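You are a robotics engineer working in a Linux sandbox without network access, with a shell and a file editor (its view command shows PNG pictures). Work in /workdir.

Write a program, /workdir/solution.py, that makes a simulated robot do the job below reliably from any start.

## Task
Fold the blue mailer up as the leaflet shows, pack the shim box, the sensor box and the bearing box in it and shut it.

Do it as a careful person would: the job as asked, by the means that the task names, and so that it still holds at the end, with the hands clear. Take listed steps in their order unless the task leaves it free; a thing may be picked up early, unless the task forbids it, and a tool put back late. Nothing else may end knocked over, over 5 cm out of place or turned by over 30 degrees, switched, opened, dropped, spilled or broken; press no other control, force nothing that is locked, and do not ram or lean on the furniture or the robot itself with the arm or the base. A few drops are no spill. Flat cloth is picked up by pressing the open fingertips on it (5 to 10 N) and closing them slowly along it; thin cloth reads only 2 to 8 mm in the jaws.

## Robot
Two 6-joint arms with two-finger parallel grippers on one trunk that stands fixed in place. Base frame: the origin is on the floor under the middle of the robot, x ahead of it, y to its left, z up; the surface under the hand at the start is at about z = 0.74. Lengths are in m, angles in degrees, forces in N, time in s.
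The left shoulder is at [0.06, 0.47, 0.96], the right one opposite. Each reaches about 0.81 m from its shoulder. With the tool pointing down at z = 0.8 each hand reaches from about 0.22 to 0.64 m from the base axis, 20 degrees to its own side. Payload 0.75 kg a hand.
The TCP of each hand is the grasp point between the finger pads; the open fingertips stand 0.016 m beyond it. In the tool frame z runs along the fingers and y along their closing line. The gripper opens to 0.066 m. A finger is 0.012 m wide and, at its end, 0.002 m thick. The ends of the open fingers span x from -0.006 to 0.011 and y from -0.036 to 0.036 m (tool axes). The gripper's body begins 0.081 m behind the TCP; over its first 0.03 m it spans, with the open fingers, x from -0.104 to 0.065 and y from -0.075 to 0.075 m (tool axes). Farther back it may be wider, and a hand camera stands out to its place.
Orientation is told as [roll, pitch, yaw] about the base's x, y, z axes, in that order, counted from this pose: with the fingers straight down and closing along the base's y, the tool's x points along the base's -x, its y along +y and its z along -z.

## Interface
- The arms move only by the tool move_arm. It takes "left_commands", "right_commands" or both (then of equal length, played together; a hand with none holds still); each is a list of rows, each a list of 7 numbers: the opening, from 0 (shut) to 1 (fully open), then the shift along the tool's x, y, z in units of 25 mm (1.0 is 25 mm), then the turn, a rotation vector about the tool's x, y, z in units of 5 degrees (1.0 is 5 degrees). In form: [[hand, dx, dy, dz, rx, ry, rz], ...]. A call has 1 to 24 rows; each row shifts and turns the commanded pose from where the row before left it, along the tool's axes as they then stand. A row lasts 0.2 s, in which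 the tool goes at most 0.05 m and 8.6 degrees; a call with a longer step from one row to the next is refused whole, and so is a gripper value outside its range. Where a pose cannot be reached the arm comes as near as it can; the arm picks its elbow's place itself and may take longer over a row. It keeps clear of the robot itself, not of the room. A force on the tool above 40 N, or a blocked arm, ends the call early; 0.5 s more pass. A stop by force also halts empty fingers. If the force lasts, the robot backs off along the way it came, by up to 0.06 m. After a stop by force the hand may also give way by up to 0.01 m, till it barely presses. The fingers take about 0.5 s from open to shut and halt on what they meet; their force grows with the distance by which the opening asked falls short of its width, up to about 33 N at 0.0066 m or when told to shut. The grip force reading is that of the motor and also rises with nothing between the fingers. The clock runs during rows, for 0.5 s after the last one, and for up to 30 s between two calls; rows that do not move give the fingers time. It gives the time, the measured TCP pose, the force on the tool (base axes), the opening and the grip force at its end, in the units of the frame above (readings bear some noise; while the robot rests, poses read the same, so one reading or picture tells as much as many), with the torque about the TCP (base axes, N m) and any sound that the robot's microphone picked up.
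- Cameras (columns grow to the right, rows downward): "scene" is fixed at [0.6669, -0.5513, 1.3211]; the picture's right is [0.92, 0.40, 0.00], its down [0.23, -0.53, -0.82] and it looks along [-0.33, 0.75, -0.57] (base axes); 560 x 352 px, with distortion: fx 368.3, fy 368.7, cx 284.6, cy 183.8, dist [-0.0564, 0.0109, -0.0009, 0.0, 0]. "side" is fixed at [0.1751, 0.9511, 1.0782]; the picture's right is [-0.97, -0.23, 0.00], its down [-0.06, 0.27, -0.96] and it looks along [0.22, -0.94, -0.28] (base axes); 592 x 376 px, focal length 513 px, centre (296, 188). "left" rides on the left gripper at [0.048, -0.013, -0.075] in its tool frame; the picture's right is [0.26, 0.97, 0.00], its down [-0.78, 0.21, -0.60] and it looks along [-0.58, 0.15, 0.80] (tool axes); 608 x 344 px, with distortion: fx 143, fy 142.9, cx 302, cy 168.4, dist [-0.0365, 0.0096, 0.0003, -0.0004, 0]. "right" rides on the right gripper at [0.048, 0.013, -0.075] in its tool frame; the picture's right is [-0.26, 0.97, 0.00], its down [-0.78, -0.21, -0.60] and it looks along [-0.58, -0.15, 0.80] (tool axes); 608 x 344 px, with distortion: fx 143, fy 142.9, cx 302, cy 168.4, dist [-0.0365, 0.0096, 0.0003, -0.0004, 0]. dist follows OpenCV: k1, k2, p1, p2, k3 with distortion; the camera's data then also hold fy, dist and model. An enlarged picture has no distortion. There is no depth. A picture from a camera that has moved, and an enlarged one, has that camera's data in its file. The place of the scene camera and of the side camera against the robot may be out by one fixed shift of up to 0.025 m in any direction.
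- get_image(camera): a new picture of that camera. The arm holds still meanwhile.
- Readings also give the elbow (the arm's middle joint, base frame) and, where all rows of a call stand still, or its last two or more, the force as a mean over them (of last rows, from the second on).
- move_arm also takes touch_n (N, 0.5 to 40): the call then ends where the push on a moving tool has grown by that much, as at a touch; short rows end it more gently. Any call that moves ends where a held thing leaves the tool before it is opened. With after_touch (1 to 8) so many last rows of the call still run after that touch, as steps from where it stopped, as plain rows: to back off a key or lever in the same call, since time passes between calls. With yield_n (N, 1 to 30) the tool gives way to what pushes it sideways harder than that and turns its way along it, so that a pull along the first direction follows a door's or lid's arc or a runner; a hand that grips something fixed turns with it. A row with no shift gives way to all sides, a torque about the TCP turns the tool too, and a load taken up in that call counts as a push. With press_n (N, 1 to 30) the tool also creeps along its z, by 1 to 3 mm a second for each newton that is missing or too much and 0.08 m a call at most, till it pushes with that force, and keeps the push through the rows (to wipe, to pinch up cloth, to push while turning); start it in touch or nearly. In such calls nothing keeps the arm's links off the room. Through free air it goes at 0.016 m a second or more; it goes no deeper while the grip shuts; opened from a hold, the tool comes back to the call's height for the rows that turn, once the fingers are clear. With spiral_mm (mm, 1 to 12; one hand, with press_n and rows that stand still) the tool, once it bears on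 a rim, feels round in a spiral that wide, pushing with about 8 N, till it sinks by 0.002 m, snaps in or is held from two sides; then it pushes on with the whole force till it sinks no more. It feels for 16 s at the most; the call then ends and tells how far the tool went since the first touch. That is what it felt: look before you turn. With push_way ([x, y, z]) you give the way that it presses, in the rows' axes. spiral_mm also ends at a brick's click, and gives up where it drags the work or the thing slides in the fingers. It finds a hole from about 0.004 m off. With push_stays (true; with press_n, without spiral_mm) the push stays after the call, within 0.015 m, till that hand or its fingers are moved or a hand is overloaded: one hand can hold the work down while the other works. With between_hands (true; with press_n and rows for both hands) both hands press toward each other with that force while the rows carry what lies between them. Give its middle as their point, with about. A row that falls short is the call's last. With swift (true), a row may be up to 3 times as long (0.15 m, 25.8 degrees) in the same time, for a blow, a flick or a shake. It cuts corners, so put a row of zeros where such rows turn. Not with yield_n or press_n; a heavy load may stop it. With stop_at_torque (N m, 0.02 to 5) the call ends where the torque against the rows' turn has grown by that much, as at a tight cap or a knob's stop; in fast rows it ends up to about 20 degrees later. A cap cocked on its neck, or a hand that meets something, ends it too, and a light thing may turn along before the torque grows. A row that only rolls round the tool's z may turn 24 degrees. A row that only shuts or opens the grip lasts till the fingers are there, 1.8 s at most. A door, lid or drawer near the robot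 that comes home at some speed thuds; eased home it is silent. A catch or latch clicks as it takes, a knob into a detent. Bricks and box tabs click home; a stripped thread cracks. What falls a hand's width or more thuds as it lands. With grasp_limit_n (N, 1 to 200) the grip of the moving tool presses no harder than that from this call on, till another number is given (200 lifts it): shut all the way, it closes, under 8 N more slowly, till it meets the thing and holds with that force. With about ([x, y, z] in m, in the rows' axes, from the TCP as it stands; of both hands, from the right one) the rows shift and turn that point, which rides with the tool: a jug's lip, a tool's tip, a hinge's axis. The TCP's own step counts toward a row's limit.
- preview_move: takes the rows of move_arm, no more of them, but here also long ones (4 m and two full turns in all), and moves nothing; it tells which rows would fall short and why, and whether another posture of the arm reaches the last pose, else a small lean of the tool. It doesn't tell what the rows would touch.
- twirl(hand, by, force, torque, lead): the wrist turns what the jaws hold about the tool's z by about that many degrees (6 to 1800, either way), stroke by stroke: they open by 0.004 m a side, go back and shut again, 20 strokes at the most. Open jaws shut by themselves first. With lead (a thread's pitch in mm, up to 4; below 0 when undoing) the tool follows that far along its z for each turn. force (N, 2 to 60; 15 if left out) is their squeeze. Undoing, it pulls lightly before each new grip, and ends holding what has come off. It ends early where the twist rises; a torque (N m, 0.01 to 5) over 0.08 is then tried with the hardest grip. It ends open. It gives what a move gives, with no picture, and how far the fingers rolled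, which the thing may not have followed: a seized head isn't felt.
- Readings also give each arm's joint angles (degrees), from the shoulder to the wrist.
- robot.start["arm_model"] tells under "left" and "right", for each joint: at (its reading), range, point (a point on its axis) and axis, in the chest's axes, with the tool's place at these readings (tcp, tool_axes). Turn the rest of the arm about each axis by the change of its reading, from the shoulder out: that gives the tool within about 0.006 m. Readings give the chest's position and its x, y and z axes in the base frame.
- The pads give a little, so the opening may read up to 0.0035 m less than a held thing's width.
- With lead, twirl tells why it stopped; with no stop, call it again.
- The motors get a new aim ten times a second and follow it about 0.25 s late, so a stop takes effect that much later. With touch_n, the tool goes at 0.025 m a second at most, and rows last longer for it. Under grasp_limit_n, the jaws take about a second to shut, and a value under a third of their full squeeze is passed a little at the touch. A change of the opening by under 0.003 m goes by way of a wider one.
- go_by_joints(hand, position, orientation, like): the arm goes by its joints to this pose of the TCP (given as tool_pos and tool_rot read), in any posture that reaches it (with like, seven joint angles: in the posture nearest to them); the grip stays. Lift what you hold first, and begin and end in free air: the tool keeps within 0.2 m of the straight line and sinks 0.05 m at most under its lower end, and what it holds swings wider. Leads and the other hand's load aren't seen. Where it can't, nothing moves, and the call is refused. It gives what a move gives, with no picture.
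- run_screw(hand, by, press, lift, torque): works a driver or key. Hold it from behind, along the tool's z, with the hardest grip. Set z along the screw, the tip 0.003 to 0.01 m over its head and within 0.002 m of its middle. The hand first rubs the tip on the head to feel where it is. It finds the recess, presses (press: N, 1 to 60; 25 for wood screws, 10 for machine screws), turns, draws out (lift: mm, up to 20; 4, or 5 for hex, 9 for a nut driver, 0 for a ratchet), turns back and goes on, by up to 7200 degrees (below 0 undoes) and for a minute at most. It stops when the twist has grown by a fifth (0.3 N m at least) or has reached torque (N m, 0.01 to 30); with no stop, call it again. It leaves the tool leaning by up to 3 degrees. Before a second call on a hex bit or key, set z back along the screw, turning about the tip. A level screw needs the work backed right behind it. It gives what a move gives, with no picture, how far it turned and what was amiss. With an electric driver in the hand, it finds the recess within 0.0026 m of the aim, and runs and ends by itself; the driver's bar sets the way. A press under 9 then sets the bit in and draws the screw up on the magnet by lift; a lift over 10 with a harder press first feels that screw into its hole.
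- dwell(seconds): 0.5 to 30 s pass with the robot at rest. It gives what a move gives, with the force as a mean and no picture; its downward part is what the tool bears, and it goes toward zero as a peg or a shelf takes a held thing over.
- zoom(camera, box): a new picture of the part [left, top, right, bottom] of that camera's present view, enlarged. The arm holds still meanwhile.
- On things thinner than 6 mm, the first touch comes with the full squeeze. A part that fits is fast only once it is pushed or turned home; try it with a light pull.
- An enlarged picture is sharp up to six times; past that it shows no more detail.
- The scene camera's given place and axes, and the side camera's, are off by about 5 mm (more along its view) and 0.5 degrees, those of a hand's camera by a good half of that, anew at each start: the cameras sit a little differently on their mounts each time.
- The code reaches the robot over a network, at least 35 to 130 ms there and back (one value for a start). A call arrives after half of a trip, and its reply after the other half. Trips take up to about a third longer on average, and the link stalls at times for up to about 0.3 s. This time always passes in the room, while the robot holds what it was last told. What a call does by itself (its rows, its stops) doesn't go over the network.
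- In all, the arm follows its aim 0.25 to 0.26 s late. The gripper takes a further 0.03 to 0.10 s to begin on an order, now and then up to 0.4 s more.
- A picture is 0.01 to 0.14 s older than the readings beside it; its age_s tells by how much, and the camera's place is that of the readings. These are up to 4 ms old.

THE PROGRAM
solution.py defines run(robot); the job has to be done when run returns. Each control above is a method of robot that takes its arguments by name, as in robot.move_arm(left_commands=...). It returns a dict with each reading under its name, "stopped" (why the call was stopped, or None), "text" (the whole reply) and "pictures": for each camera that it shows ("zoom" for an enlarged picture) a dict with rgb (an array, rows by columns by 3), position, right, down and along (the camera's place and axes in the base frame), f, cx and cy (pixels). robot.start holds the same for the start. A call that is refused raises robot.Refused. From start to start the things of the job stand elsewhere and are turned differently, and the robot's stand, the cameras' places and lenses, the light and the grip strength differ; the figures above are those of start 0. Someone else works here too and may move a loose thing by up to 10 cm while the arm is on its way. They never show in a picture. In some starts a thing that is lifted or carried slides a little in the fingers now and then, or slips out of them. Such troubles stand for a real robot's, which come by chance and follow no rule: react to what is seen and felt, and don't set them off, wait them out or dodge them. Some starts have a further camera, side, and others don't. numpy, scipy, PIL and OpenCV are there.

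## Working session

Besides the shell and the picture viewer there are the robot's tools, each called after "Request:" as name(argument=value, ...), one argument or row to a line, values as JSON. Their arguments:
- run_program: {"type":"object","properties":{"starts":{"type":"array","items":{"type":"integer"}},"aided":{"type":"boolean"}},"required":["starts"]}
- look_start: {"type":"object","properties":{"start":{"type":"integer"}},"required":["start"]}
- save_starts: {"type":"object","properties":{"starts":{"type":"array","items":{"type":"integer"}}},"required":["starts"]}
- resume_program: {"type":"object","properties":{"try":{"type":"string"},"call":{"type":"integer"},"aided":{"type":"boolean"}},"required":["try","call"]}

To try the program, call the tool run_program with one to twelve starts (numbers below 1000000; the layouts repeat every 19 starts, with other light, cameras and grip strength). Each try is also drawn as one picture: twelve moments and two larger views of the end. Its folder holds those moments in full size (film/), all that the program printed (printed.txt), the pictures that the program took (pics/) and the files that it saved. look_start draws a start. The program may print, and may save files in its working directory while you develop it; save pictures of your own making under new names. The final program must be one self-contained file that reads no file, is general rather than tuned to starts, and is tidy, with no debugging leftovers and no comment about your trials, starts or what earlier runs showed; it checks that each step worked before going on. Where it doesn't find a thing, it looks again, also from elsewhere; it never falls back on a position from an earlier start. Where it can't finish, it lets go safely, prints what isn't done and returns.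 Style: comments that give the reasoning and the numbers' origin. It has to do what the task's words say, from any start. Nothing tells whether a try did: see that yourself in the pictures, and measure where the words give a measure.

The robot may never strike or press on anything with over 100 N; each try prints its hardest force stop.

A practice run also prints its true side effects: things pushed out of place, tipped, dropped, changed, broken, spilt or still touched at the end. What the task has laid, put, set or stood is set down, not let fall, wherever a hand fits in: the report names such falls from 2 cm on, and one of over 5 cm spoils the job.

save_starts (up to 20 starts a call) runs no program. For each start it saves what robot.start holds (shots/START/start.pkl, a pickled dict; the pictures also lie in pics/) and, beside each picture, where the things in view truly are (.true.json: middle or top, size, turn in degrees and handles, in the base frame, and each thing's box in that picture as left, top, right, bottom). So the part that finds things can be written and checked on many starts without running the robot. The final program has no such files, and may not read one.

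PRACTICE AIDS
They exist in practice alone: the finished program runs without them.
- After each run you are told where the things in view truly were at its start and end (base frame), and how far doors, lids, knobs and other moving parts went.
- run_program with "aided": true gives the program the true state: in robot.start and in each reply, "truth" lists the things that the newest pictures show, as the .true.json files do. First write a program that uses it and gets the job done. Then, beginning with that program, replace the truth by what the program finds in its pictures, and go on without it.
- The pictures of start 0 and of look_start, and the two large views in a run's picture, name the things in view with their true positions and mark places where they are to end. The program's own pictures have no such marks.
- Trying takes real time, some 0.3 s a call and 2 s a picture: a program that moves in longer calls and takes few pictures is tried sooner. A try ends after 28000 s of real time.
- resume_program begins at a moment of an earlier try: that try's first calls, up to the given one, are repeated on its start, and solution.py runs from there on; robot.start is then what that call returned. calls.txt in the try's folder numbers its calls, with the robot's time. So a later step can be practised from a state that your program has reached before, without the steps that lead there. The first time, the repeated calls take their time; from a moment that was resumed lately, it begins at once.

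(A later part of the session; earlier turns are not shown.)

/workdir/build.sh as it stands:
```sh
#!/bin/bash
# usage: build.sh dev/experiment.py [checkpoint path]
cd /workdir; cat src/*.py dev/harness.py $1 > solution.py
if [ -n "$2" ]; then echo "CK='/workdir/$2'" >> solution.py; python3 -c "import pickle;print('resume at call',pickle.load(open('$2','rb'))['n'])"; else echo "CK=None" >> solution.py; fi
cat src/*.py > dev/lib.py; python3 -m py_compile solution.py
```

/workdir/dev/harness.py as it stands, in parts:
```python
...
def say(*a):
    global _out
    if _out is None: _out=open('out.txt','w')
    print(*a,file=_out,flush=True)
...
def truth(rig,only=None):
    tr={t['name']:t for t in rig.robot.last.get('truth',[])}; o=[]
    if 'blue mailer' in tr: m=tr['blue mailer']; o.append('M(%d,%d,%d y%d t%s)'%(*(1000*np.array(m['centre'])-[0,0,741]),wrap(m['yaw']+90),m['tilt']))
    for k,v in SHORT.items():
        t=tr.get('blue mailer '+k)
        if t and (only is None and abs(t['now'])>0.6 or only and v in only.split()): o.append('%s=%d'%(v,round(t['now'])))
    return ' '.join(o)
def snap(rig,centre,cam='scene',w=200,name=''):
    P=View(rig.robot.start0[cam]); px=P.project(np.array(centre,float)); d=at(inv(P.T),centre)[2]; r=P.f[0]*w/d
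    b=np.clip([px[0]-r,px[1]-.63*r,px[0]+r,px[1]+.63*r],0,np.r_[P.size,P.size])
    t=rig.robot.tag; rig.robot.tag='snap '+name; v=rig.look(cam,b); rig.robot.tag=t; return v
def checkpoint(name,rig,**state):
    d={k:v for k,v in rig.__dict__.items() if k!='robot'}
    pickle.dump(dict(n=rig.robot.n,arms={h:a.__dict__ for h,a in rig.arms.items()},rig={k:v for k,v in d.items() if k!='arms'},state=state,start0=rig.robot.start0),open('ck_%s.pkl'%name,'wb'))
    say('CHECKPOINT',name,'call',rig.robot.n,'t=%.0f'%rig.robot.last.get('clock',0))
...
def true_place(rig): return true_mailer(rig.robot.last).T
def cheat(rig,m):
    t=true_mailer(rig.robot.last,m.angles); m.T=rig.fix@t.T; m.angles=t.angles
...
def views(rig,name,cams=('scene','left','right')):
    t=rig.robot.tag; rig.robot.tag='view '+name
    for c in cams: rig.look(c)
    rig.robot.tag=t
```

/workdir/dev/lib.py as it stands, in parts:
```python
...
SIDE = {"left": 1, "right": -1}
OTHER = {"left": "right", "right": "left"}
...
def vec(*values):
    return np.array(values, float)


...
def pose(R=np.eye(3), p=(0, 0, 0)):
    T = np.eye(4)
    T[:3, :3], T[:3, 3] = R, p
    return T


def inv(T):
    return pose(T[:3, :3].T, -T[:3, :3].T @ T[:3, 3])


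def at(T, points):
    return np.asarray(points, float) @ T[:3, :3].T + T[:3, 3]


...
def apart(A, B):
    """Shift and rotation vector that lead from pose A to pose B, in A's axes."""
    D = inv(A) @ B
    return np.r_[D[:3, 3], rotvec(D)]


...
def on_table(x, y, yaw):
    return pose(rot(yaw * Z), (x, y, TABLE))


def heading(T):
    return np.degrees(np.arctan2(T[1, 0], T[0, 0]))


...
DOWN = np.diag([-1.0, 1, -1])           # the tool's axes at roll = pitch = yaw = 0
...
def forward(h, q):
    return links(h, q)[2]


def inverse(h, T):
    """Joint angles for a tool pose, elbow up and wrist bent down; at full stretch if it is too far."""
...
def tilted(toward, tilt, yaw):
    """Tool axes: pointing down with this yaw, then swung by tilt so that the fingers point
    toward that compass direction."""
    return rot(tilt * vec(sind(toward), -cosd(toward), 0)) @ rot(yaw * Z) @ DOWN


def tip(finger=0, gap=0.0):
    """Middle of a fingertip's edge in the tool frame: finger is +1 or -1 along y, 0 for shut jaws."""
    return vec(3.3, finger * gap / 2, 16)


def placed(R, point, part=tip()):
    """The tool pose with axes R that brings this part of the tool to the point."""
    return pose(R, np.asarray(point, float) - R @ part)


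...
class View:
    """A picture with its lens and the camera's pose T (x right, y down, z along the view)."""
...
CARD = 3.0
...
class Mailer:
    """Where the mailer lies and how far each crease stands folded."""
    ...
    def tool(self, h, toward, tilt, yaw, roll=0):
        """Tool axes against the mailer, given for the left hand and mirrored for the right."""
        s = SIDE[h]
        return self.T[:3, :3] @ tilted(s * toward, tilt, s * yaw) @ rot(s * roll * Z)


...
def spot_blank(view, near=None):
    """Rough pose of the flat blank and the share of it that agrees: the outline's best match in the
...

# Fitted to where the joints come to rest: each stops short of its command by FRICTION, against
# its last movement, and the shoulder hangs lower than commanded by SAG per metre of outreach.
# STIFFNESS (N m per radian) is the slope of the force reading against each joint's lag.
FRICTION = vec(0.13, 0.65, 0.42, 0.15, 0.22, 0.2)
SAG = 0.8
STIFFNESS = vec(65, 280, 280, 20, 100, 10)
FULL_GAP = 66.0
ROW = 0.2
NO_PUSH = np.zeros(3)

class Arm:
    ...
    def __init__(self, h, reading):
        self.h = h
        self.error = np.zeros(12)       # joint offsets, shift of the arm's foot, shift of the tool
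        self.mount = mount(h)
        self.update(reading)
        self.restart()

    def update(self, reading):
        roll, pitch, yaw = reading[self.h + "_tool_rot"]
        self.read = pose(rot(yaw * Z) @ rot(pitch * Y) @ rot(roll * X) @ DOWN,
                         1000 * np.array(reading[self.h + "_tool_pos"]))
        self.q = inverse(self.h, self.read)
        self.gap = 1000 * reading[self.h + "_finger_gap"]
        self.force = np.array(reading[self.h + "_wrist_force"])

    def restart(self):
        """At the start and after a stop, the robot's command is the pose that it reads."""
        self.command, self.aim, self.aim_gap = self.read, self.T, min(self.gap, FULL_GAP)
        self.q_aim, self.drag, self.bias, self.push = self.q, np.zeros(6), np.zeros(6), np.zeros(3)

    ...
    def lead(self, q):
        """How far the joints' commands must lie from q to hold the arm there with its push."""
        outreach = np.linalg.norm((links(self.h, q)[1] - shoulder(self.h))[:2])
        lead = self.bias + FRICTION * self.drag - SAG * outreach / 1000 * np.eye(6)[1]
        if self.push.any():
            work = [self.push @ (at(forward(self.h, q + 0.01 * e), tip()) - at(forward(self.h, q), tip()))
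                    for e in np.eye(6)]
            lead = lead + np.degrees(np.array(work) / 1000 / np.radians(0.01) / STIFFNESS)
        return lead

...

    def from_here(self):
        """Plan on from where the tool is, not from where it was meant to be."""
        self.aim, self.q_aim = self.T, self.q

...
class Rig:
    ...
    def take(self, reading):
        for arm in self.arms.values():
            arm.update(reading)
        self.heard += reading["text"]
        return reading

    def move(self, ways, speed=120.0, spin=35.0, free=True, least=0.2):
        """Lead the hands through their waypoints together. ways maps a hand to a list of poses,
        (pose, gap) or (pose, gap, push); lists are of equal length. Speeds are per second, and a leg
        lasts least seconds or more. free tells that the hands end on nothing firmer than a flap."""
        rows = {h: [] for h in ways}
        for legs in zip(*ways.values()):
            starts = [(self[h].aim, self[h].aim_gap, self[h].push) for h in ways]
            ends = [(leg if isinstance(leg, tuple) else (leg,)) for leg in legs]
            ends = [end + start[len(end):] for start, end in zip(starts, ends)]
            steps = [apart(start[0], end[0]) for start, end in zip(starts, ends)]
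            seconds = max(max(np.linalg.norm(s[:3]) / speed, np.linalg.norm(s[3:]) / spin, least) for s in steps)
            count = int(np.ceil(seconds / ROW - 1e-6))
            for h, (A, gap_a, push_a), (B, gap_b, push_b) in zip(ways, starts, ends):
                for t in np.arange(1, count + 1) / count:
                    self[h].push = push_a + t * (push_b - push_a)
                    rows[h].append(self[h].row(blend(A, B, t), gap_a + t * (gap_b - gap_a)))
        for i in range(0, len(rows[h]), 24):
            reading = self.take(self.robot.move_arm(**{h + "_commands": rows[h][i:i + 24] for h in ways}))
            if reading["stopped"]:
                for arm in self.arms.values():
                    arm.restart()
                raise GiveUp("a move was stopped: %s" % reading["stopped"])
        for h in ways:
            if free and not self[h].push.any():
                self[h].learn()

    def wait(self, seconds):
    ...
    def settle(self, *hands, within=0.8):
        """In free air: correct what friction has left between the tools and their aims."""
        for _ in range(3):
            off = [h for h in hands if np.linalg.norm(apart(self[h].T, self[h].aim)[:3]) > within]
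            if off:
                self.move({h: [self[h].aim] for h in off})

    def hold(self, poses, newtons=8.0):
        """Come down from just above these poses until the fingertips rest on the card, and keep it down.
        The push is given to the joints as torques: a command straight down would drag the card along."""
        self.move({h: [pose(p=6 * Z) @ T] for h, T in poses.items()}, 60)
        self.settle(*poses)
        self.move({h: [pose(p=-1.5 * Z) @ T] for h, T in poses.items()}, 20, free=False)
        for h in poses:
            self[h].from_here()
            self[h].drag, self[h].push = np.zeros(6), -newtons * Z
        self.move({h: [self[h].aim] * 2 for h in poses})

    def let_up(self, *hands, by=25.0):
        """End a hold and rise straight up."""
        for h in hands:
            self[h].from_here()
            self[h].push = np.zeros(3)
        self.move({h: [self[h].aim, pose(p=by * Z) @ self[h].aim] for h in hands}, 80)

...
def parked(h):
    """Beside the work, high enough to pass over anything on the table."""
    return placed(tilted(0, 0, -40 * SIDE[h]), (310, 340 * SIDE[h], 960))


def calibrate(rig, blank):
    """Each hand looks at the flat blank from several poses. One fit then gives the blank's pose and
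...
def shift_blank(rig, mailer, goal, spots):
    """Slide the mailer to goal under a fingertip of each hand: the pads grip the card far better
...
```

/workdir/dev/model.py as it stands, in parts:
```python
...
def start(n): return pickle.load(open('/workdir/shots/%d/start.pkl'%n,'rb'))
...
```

```bash
cd /workdir && cat dev/harness.py dev/tr.py dev/show.py; wc -l dev/model.py dev/plan.py; cat dev/plan.py
```

```text
# ================= development only =================
import pickle, os, sys, time
np.set_printoptions(precision=1,suppress=True,linewidth=200)
class Spy:
    def __init__(s,robot,n=0):
        s.robot=robot; s.start=robot.start; s.Refused=robot.Refused; s.n=n; s.log=[]; s.last=robot.start; s.rig=None; s.tag=''
    def __getattr__(s,name):
        f=getattr(s.robot,name)
        def call(**k):
            r=f(**k); s.n+=1
            if 'clock' in r: s.last=r
            elif 'truth' in r: s.last=dict(s.last,truth=r['truth'])
            e=dict(n=s.n,name=name,k=k,r=dict(r),tag=s.tag)
            if s.rig: e['arms']={h:dict(a.__dict__) for h,a in s.rig.arms.items()}; e['scene_fix']=s.rig.scene_fix; e['fix']=getattr(s.rig,'fix',np.eye(4))
            s.log.append(e)
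            for line in r.get('text','').split('\n'):
                if 'clock' in r and not line.startswith(('left','right','chest','clock')): say('   [%d] TEXT'%s.n,line[:300])
            return r
        return call
_out=None
def say(*a):
    global _out
    if _out is None: _out=open('out.txt','w')
    print(*a,file=_out,flush=True)
SHORT={'front wall':'F','back wall':'B','lid':'lid','tuck flap':'tuck'}
for _s in ('left','right'):
    for _k,_v in (('front ear','fe'),('back ear','be'),('outer wall','out'),('wall top','top'),('inner wall','in'),('lid wing','wing')): SHORT[_s+' '+_k]=_s[0].upper()+_v
def truth(rig,only=None):
    tr={t['name']:t for t in rig.robot.last.get('truth',[])}; o=[]
    if 'blue mailer' in tr: m=tr['blue mailer']; o.append('M(%d,%d,%d y%d t%s)'%(*(1000*np.array(m['centre'])-[0,0,741]),wrap(m['yaw']+90),m['tilt']))
    for k,v in SHORT.items():
        t=tr.get('blue mailer '+k)
        if t and (only is None and abs(t['now'])>0.6 or only and v in only.split()): o.append('%s=%d'%(v,round(t['now'])))
    return ' '.join(o)
def snap(rig,centre,cam='scene',w=200,name=''):
    P=View(rig.robot.start0[cam]); px=P.project(np.array(centre,float)); d=at(inv(P.T),centre)[2]; r=P.f[0]*w/d
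    b=np.clip([px[0]-r,px[1]-.63*r,px[0]+r,px[1]+.63*r],0,np.r_[P.size,P.size])
    t=rig.robot.tag; rig.robot.tag='snap '+name; v=rig.look(cam,b); rig.robot.tag=t; return v
def checkpoint(name,rig,**state):
    d={k:v for k,v in rig.__dict__.items() if k!='robot'}
    pickle.dump(dict(n=rig.robot.n,arms={h:a.__dict__ for h,a in rig.arms.items()},rig={k:v for k,v in d.items() if k!='arms'},state=state,start0=rig.robot.start0),open('ck_%s.pkl'%name,'wb'))
    say('CHECKPOINT',name,'call',rig.robot.n,'t=%.0f'%rig.robot.last.get('clock',0))
def begin(robot,ck=None):
    spy=Spy(robot)
    if ck is None:
        rig=Rig(spy); spy.start0={k:v for k,v in robot.start['pictures'].items()}; state={}
    else:
        c=pickle.load(open(ck,'rb')); rig=Rig.__new__(Rig); rig.__dict__.update(c['rig']); rig.robot=spy; rig.arms={}
        for h,d in c['arms'].items(): a=Arm.__new__(Arm); a.__dict__.update(d); rig.arms[h]=a
        spy.n=c['n']; spy.start0=c['start0']; state=c['state']
    spy.rig=rig
    return rig,state
def run(robot):
    rig,state=begin(robot,CK)
    try: experiment(rig,**state)
    except Exception:
        import traceback; say(traceback.format_exc()[-1200:])
    pickle.dump(rig.robot.log,open('log.pkl','wb'))
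def now(rig,short):
    n='blue mailer '+{v:k for k,v in SHORT.items()}[short]
    t={t['name']:t for t in rig.robot.last['truth']}.get(n); return t['now'] if t else np.nan
PIV={'back wall':(56.5,0),'front wall':(-56.5,0),'lid':(129.5,0),'tuck flap':(239.3,0)}
for _h,_s in SIDE.items():
    for _k,_v in (('front ear',(-93.8,90)),('back ear',(93.8,90)),('outer wall',(0,93.2)),('wall top',(0,166.2)),('inner wall',(0,173.1)),('lid wing',(182.9,82.2))): PIV[_h+' '+_k]=(_v[0],_v[1]*_s)
def true_mailer(reply,angles=None):
    tr={t['name']:t for t in reply['truth']}; m=tr['blue mailer']; M=Mailer(np.eye(4))
    if angles: M.angles.update(angles)
    seen={k:tr['blue mailer '+k] for k in PIV if 'blue mailer '+k in tr}
    for k,t in seen.items(): M.angles[k]=t['now']
    def known(k): return k=='floor' or k in seen and known(PANELS[k][0])
    A=[vec(0,0,1)]+[at(M.frame(PANELS[k][0]),(*PIV[k],1.5)) for k in seen if known(PANELS[k][0])]
    Bp=[m['centre']]+[t['pivot'] for k,t in seen.items() if known(PANELS[k][0])]; A=np.array(A); Bp=1000*np.array(Bp)
    f=lambda x:np.r_[(at(on_table(*x),A)-Bp)[:,:2].ravel(),wrap(x[2]-m['yaw']-90)]
    M.T=on_table(*least_squares(f,[*Bp[0,:2],m['yaw']+90]).x); M.seen=list(seen); return M
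def true_place(rig): return true_mailer(rig.robot.last).T
def cheat(rig,m):
    t=true_mailer(rig.robot.last,m.angles); m.T=rig.fix@t.T; m.angles=t.angles
def state(rig,m,tag,hands='lr',only=None,parts={}):
    s=tag+' t%.0f'%rig.robot.last['clock']; I=inv(rig.fix@true_place(rig)) if any(t['name']=='blue mailer' for t in rig.robot.last.get('truth',[])) else inv(m.T)
    for h in SIDE:
        if h[0] in hands:
            a=rig[h]; p=parts.get(h,tip()); s+=' %s%s e%s'%(h[0],np.round(at(I@a.T,p)).astype(int),np.round(at(I@a.aim,p)-at(I@a.T,p)).astype(int))
    say(' '.join(s.split()).replace('[ ','['),truth(rig,only))
def views(rig,name,cams=('scene','left','right')):
    t=rig.robot.tag; rig.robot.tag='view '+name
    for c in cams: rig.look(c)
    rig.robot.tag=t
# tr.py run first last [hands] [finger] : tips in the true mailer frame, error, force, truth per call
from model import *
import re; from lib import PANELS
src=open('/workdir/dev/harness.py').read(); exec(src[src.index('SHORT='):src.index('def snap')]); exec(src[src.index('PIV='):src.index('def cheat')])
d=sys.argv[1] if sys.argv[1]!='-' else sorted(glob.glob('/workdir/runs/*'))[-1]
L=pickle.load(open(d+'/log.pkl','rb')); hands=[h for h in SIDE if len(sys.argv)<5 or h[0] in sys.argv[4]]
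fin=int(sys.argv[5]) if len(sys.argv)>5 else 0
class O: pass
for e in L:
    if not int(sys.argv[2])<=e['n']<=int(sys.argv[3]) or 'clock' not in e['r']: continue
    r=O(); r.robot=O(); r.robot.last=e['r']; s='%d t%.1f'%(e['n'],e['r']['clock'])
    try: M=e.get('fix',np.eye(4))@true_place(r)
    except Exception: M=on_table(0,0,0)
    for h in hands:
        a=Arm.__new__(Arm); a.__dict__.update(e['arms'][h]); a.update(e['r']); part=tip(fin*SIDE[h],a.gap)
        p=at(inv(M)@a.T,part); s+=' %s%s e%s F%s g%.0f'%(h[0],p,at(inv(M)@a.aim,part)-p,np.round(a.force@M[:3,:3]).astype(int),a.gap)
    print(re.sub(r'\s+',' ',s).replace('[ ','['),truth(r))
import sys,glob,pickle,cv2,numpy as np,os
# show.py [run dir] [cols] [width] [first] [last] : montage of the snaps of a run
d=sys.argv[1] if len(sys.argv)>1 and sys.argv[1]!='-' else sorted(glob.glob('runs/*'))[-1]
cols=int(sys.argv[2]) if len(sys.argv)>2 else 3; W=int(sys.argv[3]) if len(sys.argv)>3 else 520
L=pickle.load(open(d+'/log.pkl','rb')); ims=[]
for e in L:
    if e['tag'].startswith('snap') and e['r'].get('pictures'):
        im=list(e['r']['pictures'].values())[0]['rgb'][...,::-1]
        im=cv2.resize(((im/255.)**.75*255).astype(np.uint8),(W,int(W*.63)),interpolation=cv2.INTER_AREA)
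        cv2.putText(im,'%d %s'%(e['n'],e['tag'][5:]),(4,18),0,.55,(0,0,0),3); cv2.putText(im,'%d %s'%(e['n'],e['tag'][5:]),(4,18),0,.55,(0,255,255),1); ims.append(im)
if len(sys.argv)>4: ims=ims[int(sys.argv[4]):int(sys.argv[5]) if len(sys.argv)>5 else None]
if os.path.exists('v/a.png'): os.remove('v/a.png')
n=len(ims)
while len(ims)%cols: ims.append(ims[0]*0)
if n: cv2.imwrite('v/a.png',np.vstack([np.hstack(ims[i:i+cols]) for i in range(0,len(ims),cols)]))
print(d,n,'snaps')
  99 dev/model.py
  70 dev/plan.py
 169 total
# offline clearance planning with signed (SAT) distances
from model import *
import lib
from scipy.optimize import minimize
class Hull:
    def __init__(s,P,N=None,E=None):
        s.P=P
        if N is None:
            H=ConvexHull(P); N=uniq(H.equations[:,:3]); E=[]
            for i,nb in enumerate(H.neighbors):
                for k,j in enumerate(nb):
                    if j>i and H.equations[i,:3]@H.equations[j,:3]<.999:
                        a,b=np.delete(H.simplices[i],k); E.append(unit(P[a]-P[b]))
            E=uniq(np.array(E))
        s.N,s.E=N,E; s.lo,s.hi=P.min(0),P.max(0)
    def at(s,T): return Hull(at(T,s.P),s.N@T[:3,:3].T,s.E@T[:3,:3].T)
def uniq(V):
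    o=[]
    for v in V:
        if all(abs(v@w)<.995 for w in o): o.append(v)
    return np.array(o)
def sd(A,B,lim=25):
    d=np.maximum(A.lo-B.hi,B.lo-A.hi).max()
    if d>lim: return d
    C=np.cross(A.E[:,None],B.E[None]).reshape(-1,3); n=np.linalg.norm(C,axis=1); C=C[n>.05]/n[n>.05,None]
    N=np.vstack([A.N,B.N,C]); a=A.P@N.T; b=B.P@N.T
    return max(d,np.maximum(a.min(0)-b.max(0),b.min(0)-a.max(0)).max())
_H={}
def hand(h,gap):
    k=(h,round(gap))
    if k not in _H:
        P=hand_parts(h,gap); D={n:Hull(p) for n,p in P.items() if 'finger' not in n}
        for s in (1,-1):
            a,b,c=box((-1.4,8),(0,2.4),(16,)),box((-33,25),(4.5,25),(-46,)),box((-25,17),(6,32),(-78,)); m=a+(b-a)*.25
            f=lambda p:Hull((p+(0,gap/2,0))*(1,s,1))
            D['tip%+d'%s]=f(np.vstack([a,m])); D['f%+d'%s]=f(np.vstack([m,b,c]))
        _H[k]=D
    return _H[k]
FORE_H=Hull(box((-28,28),(-28,28),(0,320)))
def arm(h,T,gap):
    D={k:v.at(T) for k,v in hand(h,gap).items()}
    e,w,_=links(h,inverse(h,T)); u=unit(w-e); a=unit(np.cross(u,Z))
    D['fore']=FORE_H.at(pose(np.array([a,np.cross(u,a),u]).T,e)); return D
SL={n:Hull(slab(n)) for n in PANELS}; RM={k:Hull(v) for k,v in ROOM.items()}
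def world(blank,ang,other=None,extra={}):
    F=frames(ang); W={n:SL[n].at(blank@F[n]) for n in PANELS}; W.update(RM); W.update({k:Hull(v) for k,v in extra.items()})
    if other: W.update({'o_'+k:v for k,v in arm(*other).items()})
    return W
def gaps(h,T,gap,W,touch=()):
    """touch: (part, thing) pairs allowed to touch; distances of such fingers count threefold"""
    out=[]
    for a,A in arm(h,T,gap).items():
        for b,Bp in W.items():
            if (a,b) in touch: continue
            d=sd(A,Bp)
            if ('tip'+a[1:],b) in touch: d=3*d+4
            if d<25: out.append((d,a,b))
    return sorted(out)
def show(tag,h,T,gap,W,touch=(),lim=12):
    print(tag,'slack %.0f'%slack(h,T),'q',np.round(inverse(h,T)).astype(int),' '.join('%s/%s:%.0f'%(a,b,d) for d,a,b in gaps(h,T,gap,W,touch)[:6] if d<lim))
def tool(blank,h,toward,tilt,yaw,roll=0):
    s=SIDE[h]; return blank[:3,:3]@tilted(s*toward,tilt,s*yaw)@rot(s*roll*Z)
def best(tag,h,blank,point,part,gap,Ws,touch,x0,want=14,stay=.01):
    Ws=Ws if isinstance(Ws,list) else [Ws]; x0=vec(*x0)
    T=lambda x:placed(tool(blank,h,*x),point,part)
    def cost(x):
        return sum(max(0,want-d)**2 for W in Ws for d,_,_ in gaps(h,T(x),gap,W,touch))+max(0,15-slack(h,T(x)))**2+stay*((x-x0)**2).sum()
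    x=minimize(cost,x0,method='Nelder-Mead',options=dict(initial_simplex=np.vstack([x0,x0+10*np.eye(3)]),xatol=1,fatol=.5,maxfev=150)).x
    for W in Ws: show('%s %s'%(tag,np.round(x).astype(int)),h,T(x),gap,W,touch)
    return T(x)
```

View /workdir/start0/pics/000_scene.png

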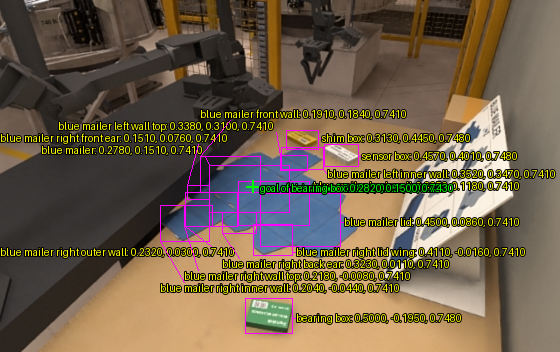

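```bash
cd /workdir/dev && cat fitf3.py fitf4.py x10.py; python3 fitf3.py 2>&1 | tail -40
```

```text
from model import *
np.set_printoptions(precision=2)
def feats(h,q):
    """gravity torque features per joint: unit masses at elbow, wrist, and hand first moments (z, x)"""
    def pts(q):
        e,w,T=links(h,q); return np.array([e[2],w[2],100*T[2,2],100*T[2,0]])
    return np.array([(pts(q+.01*k)-pts(q))/np.radians(.01)/1000 for k in np.eye(6)])   # 6 x 4
D={}
for run in sorted(glob.glob('/workdir/runs/021_*')):
    L=pickle.load(open(run+'/log.pkl','rb'))
    for h in SIDE:
        S=[]; first=None
        for i,e in enumerate(L):
            a=Arm.__new__(Arm); a.__dict__.update(e['arms'][h]); q0=a.q
            if first is None: first=a.read
            a.update(e['r']); rows=e['k'].get(h+'_commands')
            if not rows: S[-1]['creep']=a.q-q0; continue
            back=inverse(h,a.command@inv(nudge(np.array(rows[-1][1:])*vec(25,25,25,5,5,5))))
            S.append(dict(q=a.q,c=a.command,d=a.q-q0,v=inverse(h,a.command)-back,G=feats(h,a.q),F=a.force,qr=np.delete(e['r'][h+'_joint angles'],2),n=len(rows)))
        D[run[-6:]+h]=(h,first,S)
pickle.dump(D,open('/tmp/D.pkl','wb'))
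for k,(h,T0,S) in D.items():
    Q=np.array([s['q'] for s in S]); sg=np.sign([s['d'] for s in S]); use=np.array([(abs(s['d'])>.3)&(s['d']*s['v']>0) for s in S]); G=np.array([s['G'] for s in S]); V=np.array([s['v'] for s in S])
    def err(x):
        Dl=pose(DOWN,T0[:3,3]+x[:3])@inv(T0); Lg=np.array([inverse(h,Dl@s['c']) for s in S])-Q
        tau=G@vec(x[3],1,x[4],x[5])
        return (Lg-tau*x[6:12]-sg*(x[12:18]+x[18:24]*abs(tau))-V*x[24:30])*use
    x0=np.zeros(30); x0[3]=.5; x0[4]=.5
    x=least_squares(lambda x:np.r_[err(x).ravel(),1e-2*(x-x0)],x0,loss='soft_l1',f_scale=.15).x; e=err(x)
    print(k,'D',x[:3],'m',x[3:6],'sag',x[6:12],'f',x[12:18],'fl',x[18:24],'v',x[24:30],'mad',np.array([1.48*np.median(abs(e[use[:,j],j])) for j in range(6)]),'rms',np.sqrt((e**2).sum(0)/use.sum(0)))
    print('    creep',np.array([np.mean([s['creep'][j]*np.sign(s['d'][j]) for s in S if 'creep' in s]) for j in range(6)]),'read-ik',np.std([s['q']-s['qr'] for s in S],0))
from model import *; from plot import *
D=pickle.load(open('/tmp/D.pkl','rb')); ims=[]
for k in ('start1left','tart45right'):
    h,T0,S=D[k]; Dl=pose(DOWN,T0[:3,3]+(1,0,6))@inv(T0); Q=np.array([s['q'] for s in S]); d=np.array([s['d'] for s in S]); Lg=np.array([inverse(h,Dl@s['c']) for s in S])-Q; n=np.arange(len(S))
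    for j in (0,2):
        for X,t in ((Q[:,j],'q'),(n,'n')): ims.append(plot([(X[m],Lg[m,j]) for m in (d[:,j]>.3,d[:,j]<-.3)],'%s j%d vs %s'%(k,j,t)))
grid(ims,4)
def experiment(rig):
    g=np.random.default_rng(int(1e4*rig['left'].read[0,3]))
    def pick(h,near):
        s=SIDE[h]
        for _ in range(5000):
            if near: T=rig[h].aim@nudge(np.r_[g.normal(0,12,3),g.normal(0,2,3)])
            else: T=placed(tilted(s*g.uniform(-130,10),g.uniform(0,60),s*g.uniform(-130,10)),(g.uniform(300,470),s*g.uniform(110,330),g.uniform(840,930)))
            p=at(T,tip())
            if 290<p[0]<480 and 105<s*p[1]<340 and 830<p[2]<950 and min(slack(h,blend(rig[h].aim,T,t)) for t in (.2,.4,.6,.8,1))>10: return T
    rig.move({h:[parked(h)] for h in SIDE},200,40)
    for i in range(75):
        rig.move({h:[pick(h,i%3)] for h in SIDE},g.choice([30,80]) if i%3 else g.choice([80,200]),40,free=False)
        if i%5==4: rig.wait(2)
start1left D [1.33 0.69 3.98] m [ 0.46  0.28 -0.36] sag [-0.    1.84  0.9   2.53  2.03  2.84] f [ 0.07  0.17  0.4   0.04  0.16 -0.  ] fl [0.   1.06 0.1  3.1  2.23 7.41] v [0.02 0.05 0.03 0.05 0.06 0.04] mad [0.24 0.18 0.19 0.26 0.18 0.22] rms [0.24 0.18 0.2  0.24 0.19 0.27]
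    creep [0.01 0.07 0.12 0.14 0.1  0.04] read-ik [0.04 0.04 0.05 0.08 0.06 0.08]
start1right D [-0.25 -0.    5.9 ] m [ 0.14  0.81 -0.17] sag [-0.    2.24 -0.24  4.33  2.05 25.13] f [0.15 0.16 0.05 0.01 0.26 0.24] fl [-0.    1.22  1.32  2.02 -1.73  6.47] v [-0.02  0.05  0.04  0.06  0.02  0.  ] mad [0.18 0.19 0.23 0.23 0.23 0.27] rms [0.16 0.18 0.24 0.35 0.26 0.38]
    creep [0.02 0.05 0.12 0.1  0.09 0.1 ] read-ik [0.04 0.04 0.05 0.09 0.06 0.1 ]
tart21left D [0.33 0.04 6.04] m [0.06 0.45 0.27] sag [ 0.    2.36  1.29  7.13  1.22 -0.18] f [ 0.26 -0.1   0.4   0.14  0.24  0.11] fl [ 0.    1.98  0.02 -1.2  -2.77  8.24] v [-0.04  0.04  0.08  0.07  0.03  0.02] mad [0.19 0.13 0.18 0.24 0.2  0.33] rms [0.21 0.25 0.22 0.33 0.31 0.36]
    creep [0.01 0.08 0.16 0.09 0.04 0.04] read-ik [0.04 0.04 0.04 0.1  0.05 0.1 ]
tart21right D [1.36 0.99 7.34] m [1.03 1.4  0.15] sag [-0.    1.48  1.19  3.44 -1.71 -9.7 ] f [0.1  0.32 0.47 0.13 0.14 0.16] fl [ 0.    0.66 -0.18 -0.02  0.59 -6.06] v [0.01 0.02 0.05 0.03 0.05 0.02] mad [0.15 0.1  0.16 0.17 0.16 0.29] rms [0.14 0.13 0.22 0.17 0.18 0.27]
    creep [0.02 0.04 0.12 0.05 0.03 0.06] read-ik [0.03 0.04 0.04 0.05 0.06 0.06]
tart45left D [ 1.09 -0.4   4.36] m [ 5.79  1.06 -0.29] sag [-0.    0.52  2.03  1.99  0.5  -3.38] f [0.17 0.44 0.07 0.03 0.16 0.11] fl [-0.    0.19  1.1   1.89  1.42  9.08] v [-0.03  0.02  0.02  0.04  0.03  0.  ] mad [0.1  0.13 0.2  0.18 0.18 0.3 ] rms [0.11 0.15 0.21 0.27 0.2  0.35]
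    creep [0.03 0.05 0.06 0.13 0.02 0.08] read-ik [0.04 0.04 0.05 0.08 0.06 0.1 ]
tart45right D [ 1.51 -0.88  7.18] m [ 0.65  0.83 -0.03] sag [ 0.    1.5   1.33  1.33  0.85 -0.11] f [0.2  0.07 0.46 0.19 0.03 0.12] fl [ 0.    1.18 -0.17  1.29  4.07 -0.  ] v [-0.   -0.01  0.    0.02 -0.    0.03] mad [0.27 0.14 0.15 0.3  0.23 0.32] rms [0.25 0.17 0.19 0.29 0.25 0.37]
    creep [0.03 0.08 0.15 0.09 0.02 0.08] read-ik [0.04 0.04 0.05 0.08 0.05 0.08]
```

```bash
cd /workdir/dev && cat > fitf5.py <<'E'
from model import *
np.set_printoptions(precision=2)
D=pickle.load(open('/tmp/D.pkl','rb')); A=[]
for k,(h,T0,S) in D.items():
    Q=np.array([s['q'] for s in S]); sg=np.sign([s['d'] for s in S]); use=np.array([(abs(s['d'])>.3)&(s['d']*s['v']>0) for s in S]); G=np.array([s['G'] for s in S])
    A.append((h,T0,S,Q,sg,use,G))
def err(x,free):
    o=[]
    for i,(h,T0,S,Q,sg,use,G) in enumerate(A):
        Dl=pose(DOWN,T0[:3,3]+x[:3])@inv(T0); Lg=np.array([inverse(h,Dl@s['c']) for s in S])-Q
        tau=G@vec(x[3]*free,1,x[4],x[5]*free)
        o.append(((Lg-tau*x[6:12]-sg*(x[12:18]+x[18:24]*abs(tau)*[0,1,1,0,0,0]))*use))
    return o
for free in (1,0):
    x0=np.zeros(24); x0[4]=.5
    x=least_squares(lambda x:np.r_[np.ravel(err(x,free)),3e-2*(x-x0)],x0,loss='soft_l1',f_scale=.2).x; E=err(x,free)
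    print('D',x[:3],'m',x[3:6],'sag',x[6:12],'f',x[12:18],'fl',x[18:24])
    for e,a in zip(E,A): print('  rms',np.sqrt((e**2).sum(0)/a[5].sum(0)),'mean',e.sum(0)/a[5].sum(0),'fr',(e*a[4]).sum(0)/a[5].sum(0))
E
python3 fitf5.py
```

```text
D [0.85 0.29 5.72] m [0.54 0.9  0.12] sag [-0.    1.73  1.1   4.38  0.33 -8.56] f [0.14 0.21 0.36 0.21 0.23 0.23] fl [0.   1.05 0.4  0.   0.   0.  ]
  rms [0.19 0.32 0.23 0.32 0.27 0.44] mean [-0.08 -0.25 -0.07  0.07  0.17  0.17] fr [-0.04  0.   -0.   -0.1   0.03 -0.1 ]
  rms [0.18 0.2  0.27 0.42 0.24 0.41] mean [-0.1   0.04  0.11  0.01 -0.05  0.05] fr [-0.04  0.03 -0.    0.    0.02  0.05]
  rms [0.26 0.26 0.29 0.41 0.3  0.36] mean [-0.17  0.03 -0.11 -0.14 -0.06  0.03] fr [0.06 0.01 0.09 0.08 0.01 0.02]
  rms [0.19 0.17 0.37 0.22 0.38 0.34] mean [-0.15  0.06  0.29  0.07 -0.32 -0.07] fr [-0.04  0.02  0.01  0.03 -0.01  0.05]
  rms [0.15 0.16 0.34 0.38 0.28 0.49] mean [-0.11 -0.04 -0.25  0.    0.18  0.01] fr [ 0.01 -0.   -0.06  0.03  0.03 -0.02]
  rms [0.15 0.32 0.22 0.34 0.42 0.56] mean [ 0.01  0.24  0.07 -0.16 -0.25  0.37] fr [ 0.03 -0.05 -0.03  0.03 -0.15 -0.04]
D [0.85 0.3  5.77] m [ 0.    0.58 -0.  ] sag [ 0.    2.04  1.1   6.1   1.   -0.  ] f [0.14 0.1  0.3  0.21 0.23 0.23] fl [-0.    1.5   0.63  0.    0.    0.  ]
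  rms [0.19 0.32 0.23 0.31 0.28 0.43] mean [-0.09 -0.25 -0.07  0.06  0.18  0.17] fr [-0.04 -0.   -0.   -0.09  0.03 -0.09]
  rms [0.18 0.2  0.27 0.42 0.24 0.42] mean [-0.09  0.04  0.11 -0.   -0.05  0.06] fr [-0.04  0.04 -0.   -0.    0.02  0.06]
  rms [0.26 0.26 0.29 0.41 0.29 0.36] mean [-0.17  0.03 -0.11 -0.15 -0.05  0.02] fr [0.06 0.01 0.09 0.08 0.01 0.03]
  rms [0.19 0.17 0.37 0.22 0.38 0.36] mean [-0.15  0.06  0.29  0.07 -0.31 -0.08] fr [-0.04  0.02  0.01  0.03 -0.01  0.05]
  rms [0.15 0.17 0.34 0.38 0.28 0.49] mean [-0.11 -0.03 -0.25 -0.01  0.19  0.01] fr [ 0.01  0.   -0.06  0.03  0.04 -0.02]
  rms [0.15 0.33 0.22 0.35 0.41 0.57] mean [ 0.01  0.24  0.07 -0.17 -0.24  0.37] fr [ 0.03 -0.06 -0.03  0.03 -0.14 -0.04]
```

```bash
cd /workdir/dev && cat >> fitf5.py <<'E'
for name,sel in (('near same',lambda i,s:(i%3!=1)&(s>0)),('near rev',lambda i,s:(i%3!=1)&(s<0)),('far same',lambda i,s:(i%3==1)&(s>0))):
    out=[]
    for j in range(6):
        a=[];b=[]
        for e,AA in zip(E,A):
            use,sg=AA[5][:,j],AA[4][:,j]; r=e[:,j]-e[use,j].mean(); i=np.arange(1,len(r)); m=use[1:]&use[:-1]&sel(i,sg[1:]*sg[:-1]); a+=list(r[1:][m]); b+=list(r[:-1][m])
        out.append('%.2f(%d,sd %.2f)'%(np.corrcoef(a,b)[0,1],len(a),np.std(a)))
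    print(name,*out)
# residual against step size and direction
for j in range(6):
    d=np.concatenate([np.array([s['d'][j] for s in a[2]])[a[5][:,j]] for a in A]); r=np.concatenate([(e[:,j]-e[a[5][:,j],j].mean())[a[5][:,j]] for e,a in zip(E,A)])*np.sign(d)
    print(j,[ '%.2f+-%.2f'%(r[m].mean(),r[m].std()) for lo,hi in ((.3,.7),(.7,1.5),(1.5,3),(3,8),(8,200)) for m in [(abs(d)>lo)&(abs(d)<hi)]])
E
python3 fitf5.py | tail -9
```

```text
near same 0.41(115,sd 0.14) 0.45(127,sd 0.17) 0.27(123,sd 0.20) 0.55(138,sd 0.37) 0.58(105,sd 0.27) 0.52(125,sd 0.45)
near rev 0.46(116,sd 0.15) 0.61(115,sd 0.23) 0.34(116,sd 0.24) 0.34(122,sd 0.28) 0.37(123,sd 0.23) 0.41(142,sd 0.42)
far same 0.30(58,sd 0.16) -0.03(45,sd 0.18) 0.39(48,sd 0.26) 0.05(55,sd 0.38) 0.06(48,sd 0.28) 0.10(63,sd 0.35)
0 ['0.02+-0.11', '0.00+-0.12', '-0.03+-0.17', '0.03+-0.13', '-0.03+-0.16']
1 ['0.00+-0.18', '-0.03+-0.16', '0.01+-0.17', '0.02+-0.26', '0.00+-0.21']
2 ['-0.04+-0.17', '-0.03+-0.21', '0.00+-0.19', '-0.01+-0.24', '0.03+-0.28']
3 ['-0.03+-0.30', '-0.12+-0.29', '0.00+-0.28', '0.00+-0.32', '0.10+-0.39']
4 ['-0.04+-0.26', '-0.08+-0.26', '-0.01+-0.23', '0.02+-0.26', '0.01+-0.25']
5 ['0.14+-0.33', '-0.03+-0.38', '-0.03+-0.38', '-0.02+-0.42', '0.01+-0.42']
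```

```bash
cd /workdir && python3 - <<'E'
import re
p='src/d_rig.py'; s=open(p).read()
a=s.index('# Fitted to where'); b=s.index('STIFFNESS = vec')
s=s[:a]+'''# Fitted to where the joints come to rest: each stops short of its command by FRICTION, against
# its last movement, and hangs off it by SAG per metre of the lever that the hand's weight has on it;
# the friction too grows with that lever. STIFFNESS (N m per radian) is the slope of the force
# reading against each joint's lag.
FRICTION = vec(0.14, 0.1, 0.3, 0.21, 0.23, 0.23)
FRICTION_GROWTH = vec(0, 1.5, 0.63, 0, 0, 0)
SAG = vec(0, 2.04, 1.1, 6.1, 1.0, 0)
WEIGHT_AT = vec(0, 0, -142)
'''+s[b:]
s=s.replace('''        self.update(reading)
        self.restart()
''','''        self.bias = np.zeros(6)
        self.update(reading)
        self.restart()
        # At the start the arm hangs about 6 mm under a command that points straight down.
        self.command = pose(DOWN, self.read[:3, 3] + (1, 0, 6))
''')
s=s.replace('''"""At the start and after a stop, the robot's command is the pose that it reads."""''','''"""After a stop, the robot's command is the pose that it reads."""''')
s=s.replace("self.q_aim, self.drag, self.bias, self.push = self.q, np.zeros(6), np.zeros(6), np.zeros(3)","self.q_aim, self.drag, self.push = self.q, np.zeros(6), NO_PUSH")
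a=s.index('        outreach = np.linalg'); b=s.index('    def from_here')
s=s[:a]+'''        weight, point = np.array([at(forward(self.h, q + 0.01 * e), [WEIGHT_AT, tip()])
                                  - at(forward(self.h, q), [WEIGHT_AT, tip()])
                                  for e in np.eye(6)]).transpose(1, 0, 2) / 1000 / np.radians(0.01)
        lever = weight[:, 2]
        return self.bias + SAG * lever + (FRICTION + FRICTION_GROWTH * np.abs(lever)) * self.drag \\
            + np.degrees(point @ self.push / STIFFNESS)

    def learn(self, joints=True, share=0.45):
        """In free air, what is left between aim and reading is partly an error of the lead."""
        self.bias = np.clip(self.bias + joints * share * np.clip(self.q_aim - self.q, -0.8, 0.8), -1.5, 1.5)

'''+s[b:]
s=s.replace('''        rows = {h: [] for h in ways}
''','''        rows, before = {h: [] for h in ways}, {h: self[h].q for h in ways}
''')
s=s.replace('''                self[h].learn()
''','''                self[h].learn((self[h].q - before[h]) * self[h].drag > 0.3)
                self[h].q_aim = self[h].q
''')
a=s.index('        for _ in range(3):\n            off'); b=s.index('    def hold')
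s=s[:a]+'''        biases = {h: self[h].bias for h in hands}
        for _ in range(3):
            off = [h for h in hands if np.linalg.norm(apart(self[h].T, self[h].aim)[:3]) > within]
            if off:
                self.move({h: [self[h].aim] for h in off}, free=False)
            for h in off:
                self[h].learn()
                self[h].q_aim = self[h].q
        for h in hands:
            self[h].bias = biases[h]

'''+s[b:]
s=s.replace('''        self.move({h: [pose(p=6 * Z) @ T] for h, T in poses.items()}, 60)
        self.settle(*poses)
        self.move({h: [pose(p=-1.5 * Z) @ T] for h, T in poses.items()}, 20, free=False)
''','''        self.move({h: [pose(p=7 * Z) @ T] for h, T in poses.items()}, 60)
        self.move({h: [pose(p=-2.5 * Z) @ T] for h, T in poses.items()}, 20, free=False)
''')
open(p,'w').write(s)
E
cat > dev/x11.py <<'E'
def pinch_edges(rig,m,h,A,B,toward,force,land=2.5,gap=66,tag=''):
    """A,B: where the two fingertips' middles meet the edges (mailer frame)"""
    a=rig[h]; A,B=vec(*A,0),vec(*B,0); mid=(A+B)/2; w=np.linalg.norm(A-B)
    yaw=np.degrees(np.arctan2(*(A-B)[1::-1]))-90
    R=m.T[:3,:3]@tilted(0,0,yaw)
    to=lambda z:placed(R,at(m.T,mid+z*Z))
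    def tips(t):
        I=inv(rig.fix@true_place(rig)); say('  ',t,rig.robot.n,*[at(I@a.T,tip(f,a.gap)) for f in (1,-1)],'F',a.force,'g%.1f'%a.gap,rig.robot.last[h+'_grip_force'],truth(rig))
    rig.move({h:[(to(40),gap)]},200,50); rig.move({h:[to(8)]},60); rig.settle(h,within=1.5)
    rig.move({h:[to(-land)]},15,free=False); tips('landed')
    a.from_here(); T=a.T
    rig.move({h:[pose(p=.3*Z)@T]},free=False); tips('eased')
    rig.take(rig.robot.move_arm(**{h+'_commands':[[0,0,0,0,0,0,0]]*3},grasp_limit_n=force)); a.aim_gap=0; tips('shut')
    return a.T,tips
def experiment(rig):
    v=View(rig.robot.start['pictures']['scene']); T,_=spot_blank(v)
    rig.move({h:[parked(h)] for h in SIDE},200,40)
    T=calibrate(rig,T)
    m=Mailer(T); rig.fix=T@inv(true_place(rig)); say(rig.fix[:2,3],heading(rig.fix))
    checkpoint('cal',rig,T=T)
    shift_blank(rig,m,on_table(345,0,0),[(0,150),(45,150),(90,115),(185,110)])
    say('shifted',m.T[:2,3],heading(m.T)); cheat(rig,m); say('true',m.T[:2,3],heading(m.T))
    rig.move({h:[parked(h)] for h in SIDE},200,40); views(rig,'flat')
    checkpoint('shifted',rig,m=m.__dict__)
    for h in SIDE:
        o=OTHER[h]; s=SIDE[h]; cheat(rig,m)
        grip=placed(m.tool(o,-70,22,-20),at(m.T,(0,-50*s,CARD+1)))
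        rig.move({o:[(pose(p=60*Z)@grip,0)]},200,50); rig.hold({o:grip},8)
        for name,A,B in (('fe',(-94,145.8),(-129.3,110.5)),('be',(129.3,110.5),(94,145.8)),('wing',(215,138),(165,138)),('in',(21,251.3),(55,217.3))):
            if s<0: A,B=(B[0],-B[1]),(A[0],-A[1])
            if name=='wing' and s<0: pass
            for force in (8,15):
                cheat(rig,m); say(h,name,force)
                T0,tips=pinch_edges(rig,m,h,A,B,0,force)
                rig[h].from_here(); rig.move({h:[pose(p=12*Z)@T0]},15,free=False); tips('up')
                if force==8: snap(rig,at(m.T,(*A,10)),'scene',100,h+name)
                rig.move({h:[(pose(p=12*Z)@T0,66)]},free=False,least=.4); rig.move({h:[pose(p=50*Z)@T0]})
        rig.let_up(o); rig.move({k:[pose(p=60*Z)@rig[k].aim,parked(k)] for k in SIDE},200,50)
E
python3 - <<'E'
import sys; sys.path.insert(0,'/workdir/dev')
import os; os.system('cd /workdir; ./build.sh dev/x11.py')
from lib import *
for h in SIDE:
    s=SIDE[h]
    for name,A,B in (('fe',(-94,145.8),(-129.3,110.5)),('be',(129.3,110.5),(94,145.8)),('wing',(215,138),(165,138)),('in',(21,251.3),(55,217.3))):
        if s<0: A,B=(B[0],-B[1]),(A[0],-A[1])
        A,B=vec(*A,0),vec(*B,0); yaw=np.degrees(np.arctan2(*(A-B)[1::-1]))-90
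        T=placed(tilted(0,0,yaw),at(on_table(345,0,0),(A+B)/2)); print(h,name,round(yaw),inverse(h,T).round())
E
```

```text
left fe -45 [ 63.  30. 112.  -0.  38.  18.]
left be -135 [ 41.  49.  72.  -0.  59. -94.]
left wing -90 [ 35.  63.  44.  -0.  73. -55.]
left in 45 [ 36.  31. 108.  -0.  40.  81.]
right fe 45 [ 63.  30. 112.   0.  38.  18.]
right be -225 [ 41.  49.  72.   0.  59. -94.]
right wing 90 [ 35.  63.  44.   0.  73. -55.]
right in -45 [ 36.  31. 108.   0.  40.  81.]
```

Request:
run_program(
  starts=[1],
  aided=true,
)

```text
start 1: the program ran to its end; ended at 320 s after 233 calls; force stops 0; side effects: none; picture: runs/022_start1/film.png
truly, at the start (base frame, m): blue mailer middle [0.298, -0.024, 0.741], turned -61.0 degrees; shim box middle [0.337, 0.45, 0.748], turned 135.0 degrees; blue mailer inside top [0.301, -0.022, 0.743], turned -61.0 degrees; sensor box middle [0.496, 0.313, 0.748], turned 99.0 degrees; bearing box middle [0.226, -0.379, 0.748], turned 143.0 degrees; blue mailer left lid wing middle [0.407, 0.16, 0.741], turned to 0.0 degrees (shut 90.0, open 0.0); blue mailer left back ear middle [0.323, 0.121, 0.741], turned to 0.0 degrees (shut 90.0, open 0.0); blue mailer right outer wall middle [0.36, -0.138, 0.741], turned to -0.0 degrees (shut 90.0, open 0.0); blue mailer right wall top middle [0.379, -0.173, 0.741], turned to 0.0 degrees (shut 90.0, open 0.0); blue mailer right front ear middle [0.272, -0.169, 0.741], turned to -0.0 degrees (shut 90.0, open 0.0); blue mailer right back ear middle [0.433, -0.081, 0.741], turned to 0.0 degrees (shut 90.0, open 0.0); blue mailer left inner wall middle [0.198, 0.16, 0.741], turned to 0.0 degrees (shut 90.0, open 0.0); blue mailer right inner wall middle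 [0.398, -0.207, 0.741], turned to 0.0 degrees (shut 90.0, open 0.0); blue mailer front wall middle [0.216, -0.068, 0.741], turned to -0.0 degrees (shut 90.0, open 0.0); blue mailer left wall top middle [0.216, 0.125, 0.741], turned to 0.0 degrees (shut 90.0, open 0.0); blue mailer back wall middle [0.379, 0.021, 0.741], turned to -0.0 degrees (shut 90.0, open 0.0)
truly, at the end (base frame, m): blue mailer middle [0.336, -0.002, 0.741], turned -85.0 degrees; shim box middle [0.337, 0.45, 0.748], turned 135.0 degrees; blue mailer inside top [0.34, -0.002, 0.743], turned -85.0 degrees; sensor box middle [0.496, 0.313, 0.748], turned 99.0 degrees; bearing box middle [0.226, -0.379, 0.748], turned 143.0 degrees; blue mailer right inner wall middle [0.354, -0.21, 0.742], turned to -0.0 degrees (shut 90.0, open 0.0); blue mailer right wall top middle [0.35, -0.171, 0.742], turned to 0.2 degrees (shut 90.0, open 0.0); blue mailer right outer wall middle [0.347, -0.132, 0.742], turned to 0.0 degrees (shut 90.0, open 0.0); blue mailer left inner wall middle [0.318, 0.206, 0.742], turned to 0.0 degrees (shut 90.0, open 0.0); blue mailer right front ear middle [0.255, -0.125, 0.742], turned to 0.0 degrees (shut 90.0, open 0.0); blue mailer left wall top middle [0.322, 0.167, 0.742], turned to -0.0 degrees (shut 90.0, open 0.0); blue mailer right back ear middle [0.437, -0.109, 0.742], turned to 0.1 degrees (shut 90.0, open 0.0); blue mailer left outer wall middle [0.325, 0.127, 0.742], turned to 0.0 degrees (shut 90.0, open 0.0); blue mailer left back ear middle [0.417, 0.12, 0.742], turned to 0.0 degrees (shut 90.0, open 0.0); blue mailer left front ear middle [0.235, 0.105, 0.742], turned to 0.1 degrees (shut 90.0, open 0.0); blue mailer right lid wing middle [0.529, -0.095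, 0.742], turned to 0.0 degrees (shut 90.0, open 0.0)
truly, parts that move: blue mailer left lid wing turns from 90 (shut) to 0 (open) degrees: 0 at the start, 0 to 0.1 on the way, 0.1 at the end; blue mailer left back ear turns from 90 (shut) to 0 (open) degrees: 0 at the start, -0.1 to 0 on the way, 0 at the end; blue mailer right outer wall turns from 90 (shut) to 0 (open) degrees: -0 at the start, -0 to -0 on the way, 0 at the end; blue mailer right wall top turns from 90 (shut) to 0 (open) degrees: 0 at the start, 0 to 0.3 on the way, 0.2 at the end; blue mailer right front ear turns from 90 (shut) to 0 (open) degrees: -0 at the start, -0 to -0 on the way, 0 at the end; blue mailer right back ear turns from 90 (shut) to 0 (open) degrees: 0 at the start, 0 to 0.1 on the way, 0.1 at the end; blue mailer left inner wall turns from 90 (shut) to 0 (open) degrees: 0 at the start, 0 to 0 on the way, 0 at the end; blue mailer right inner wall turns from 90 (shut) to 0 (open) degrees: 0 at the start, 0 to 0 on the way, -0 at the end
```

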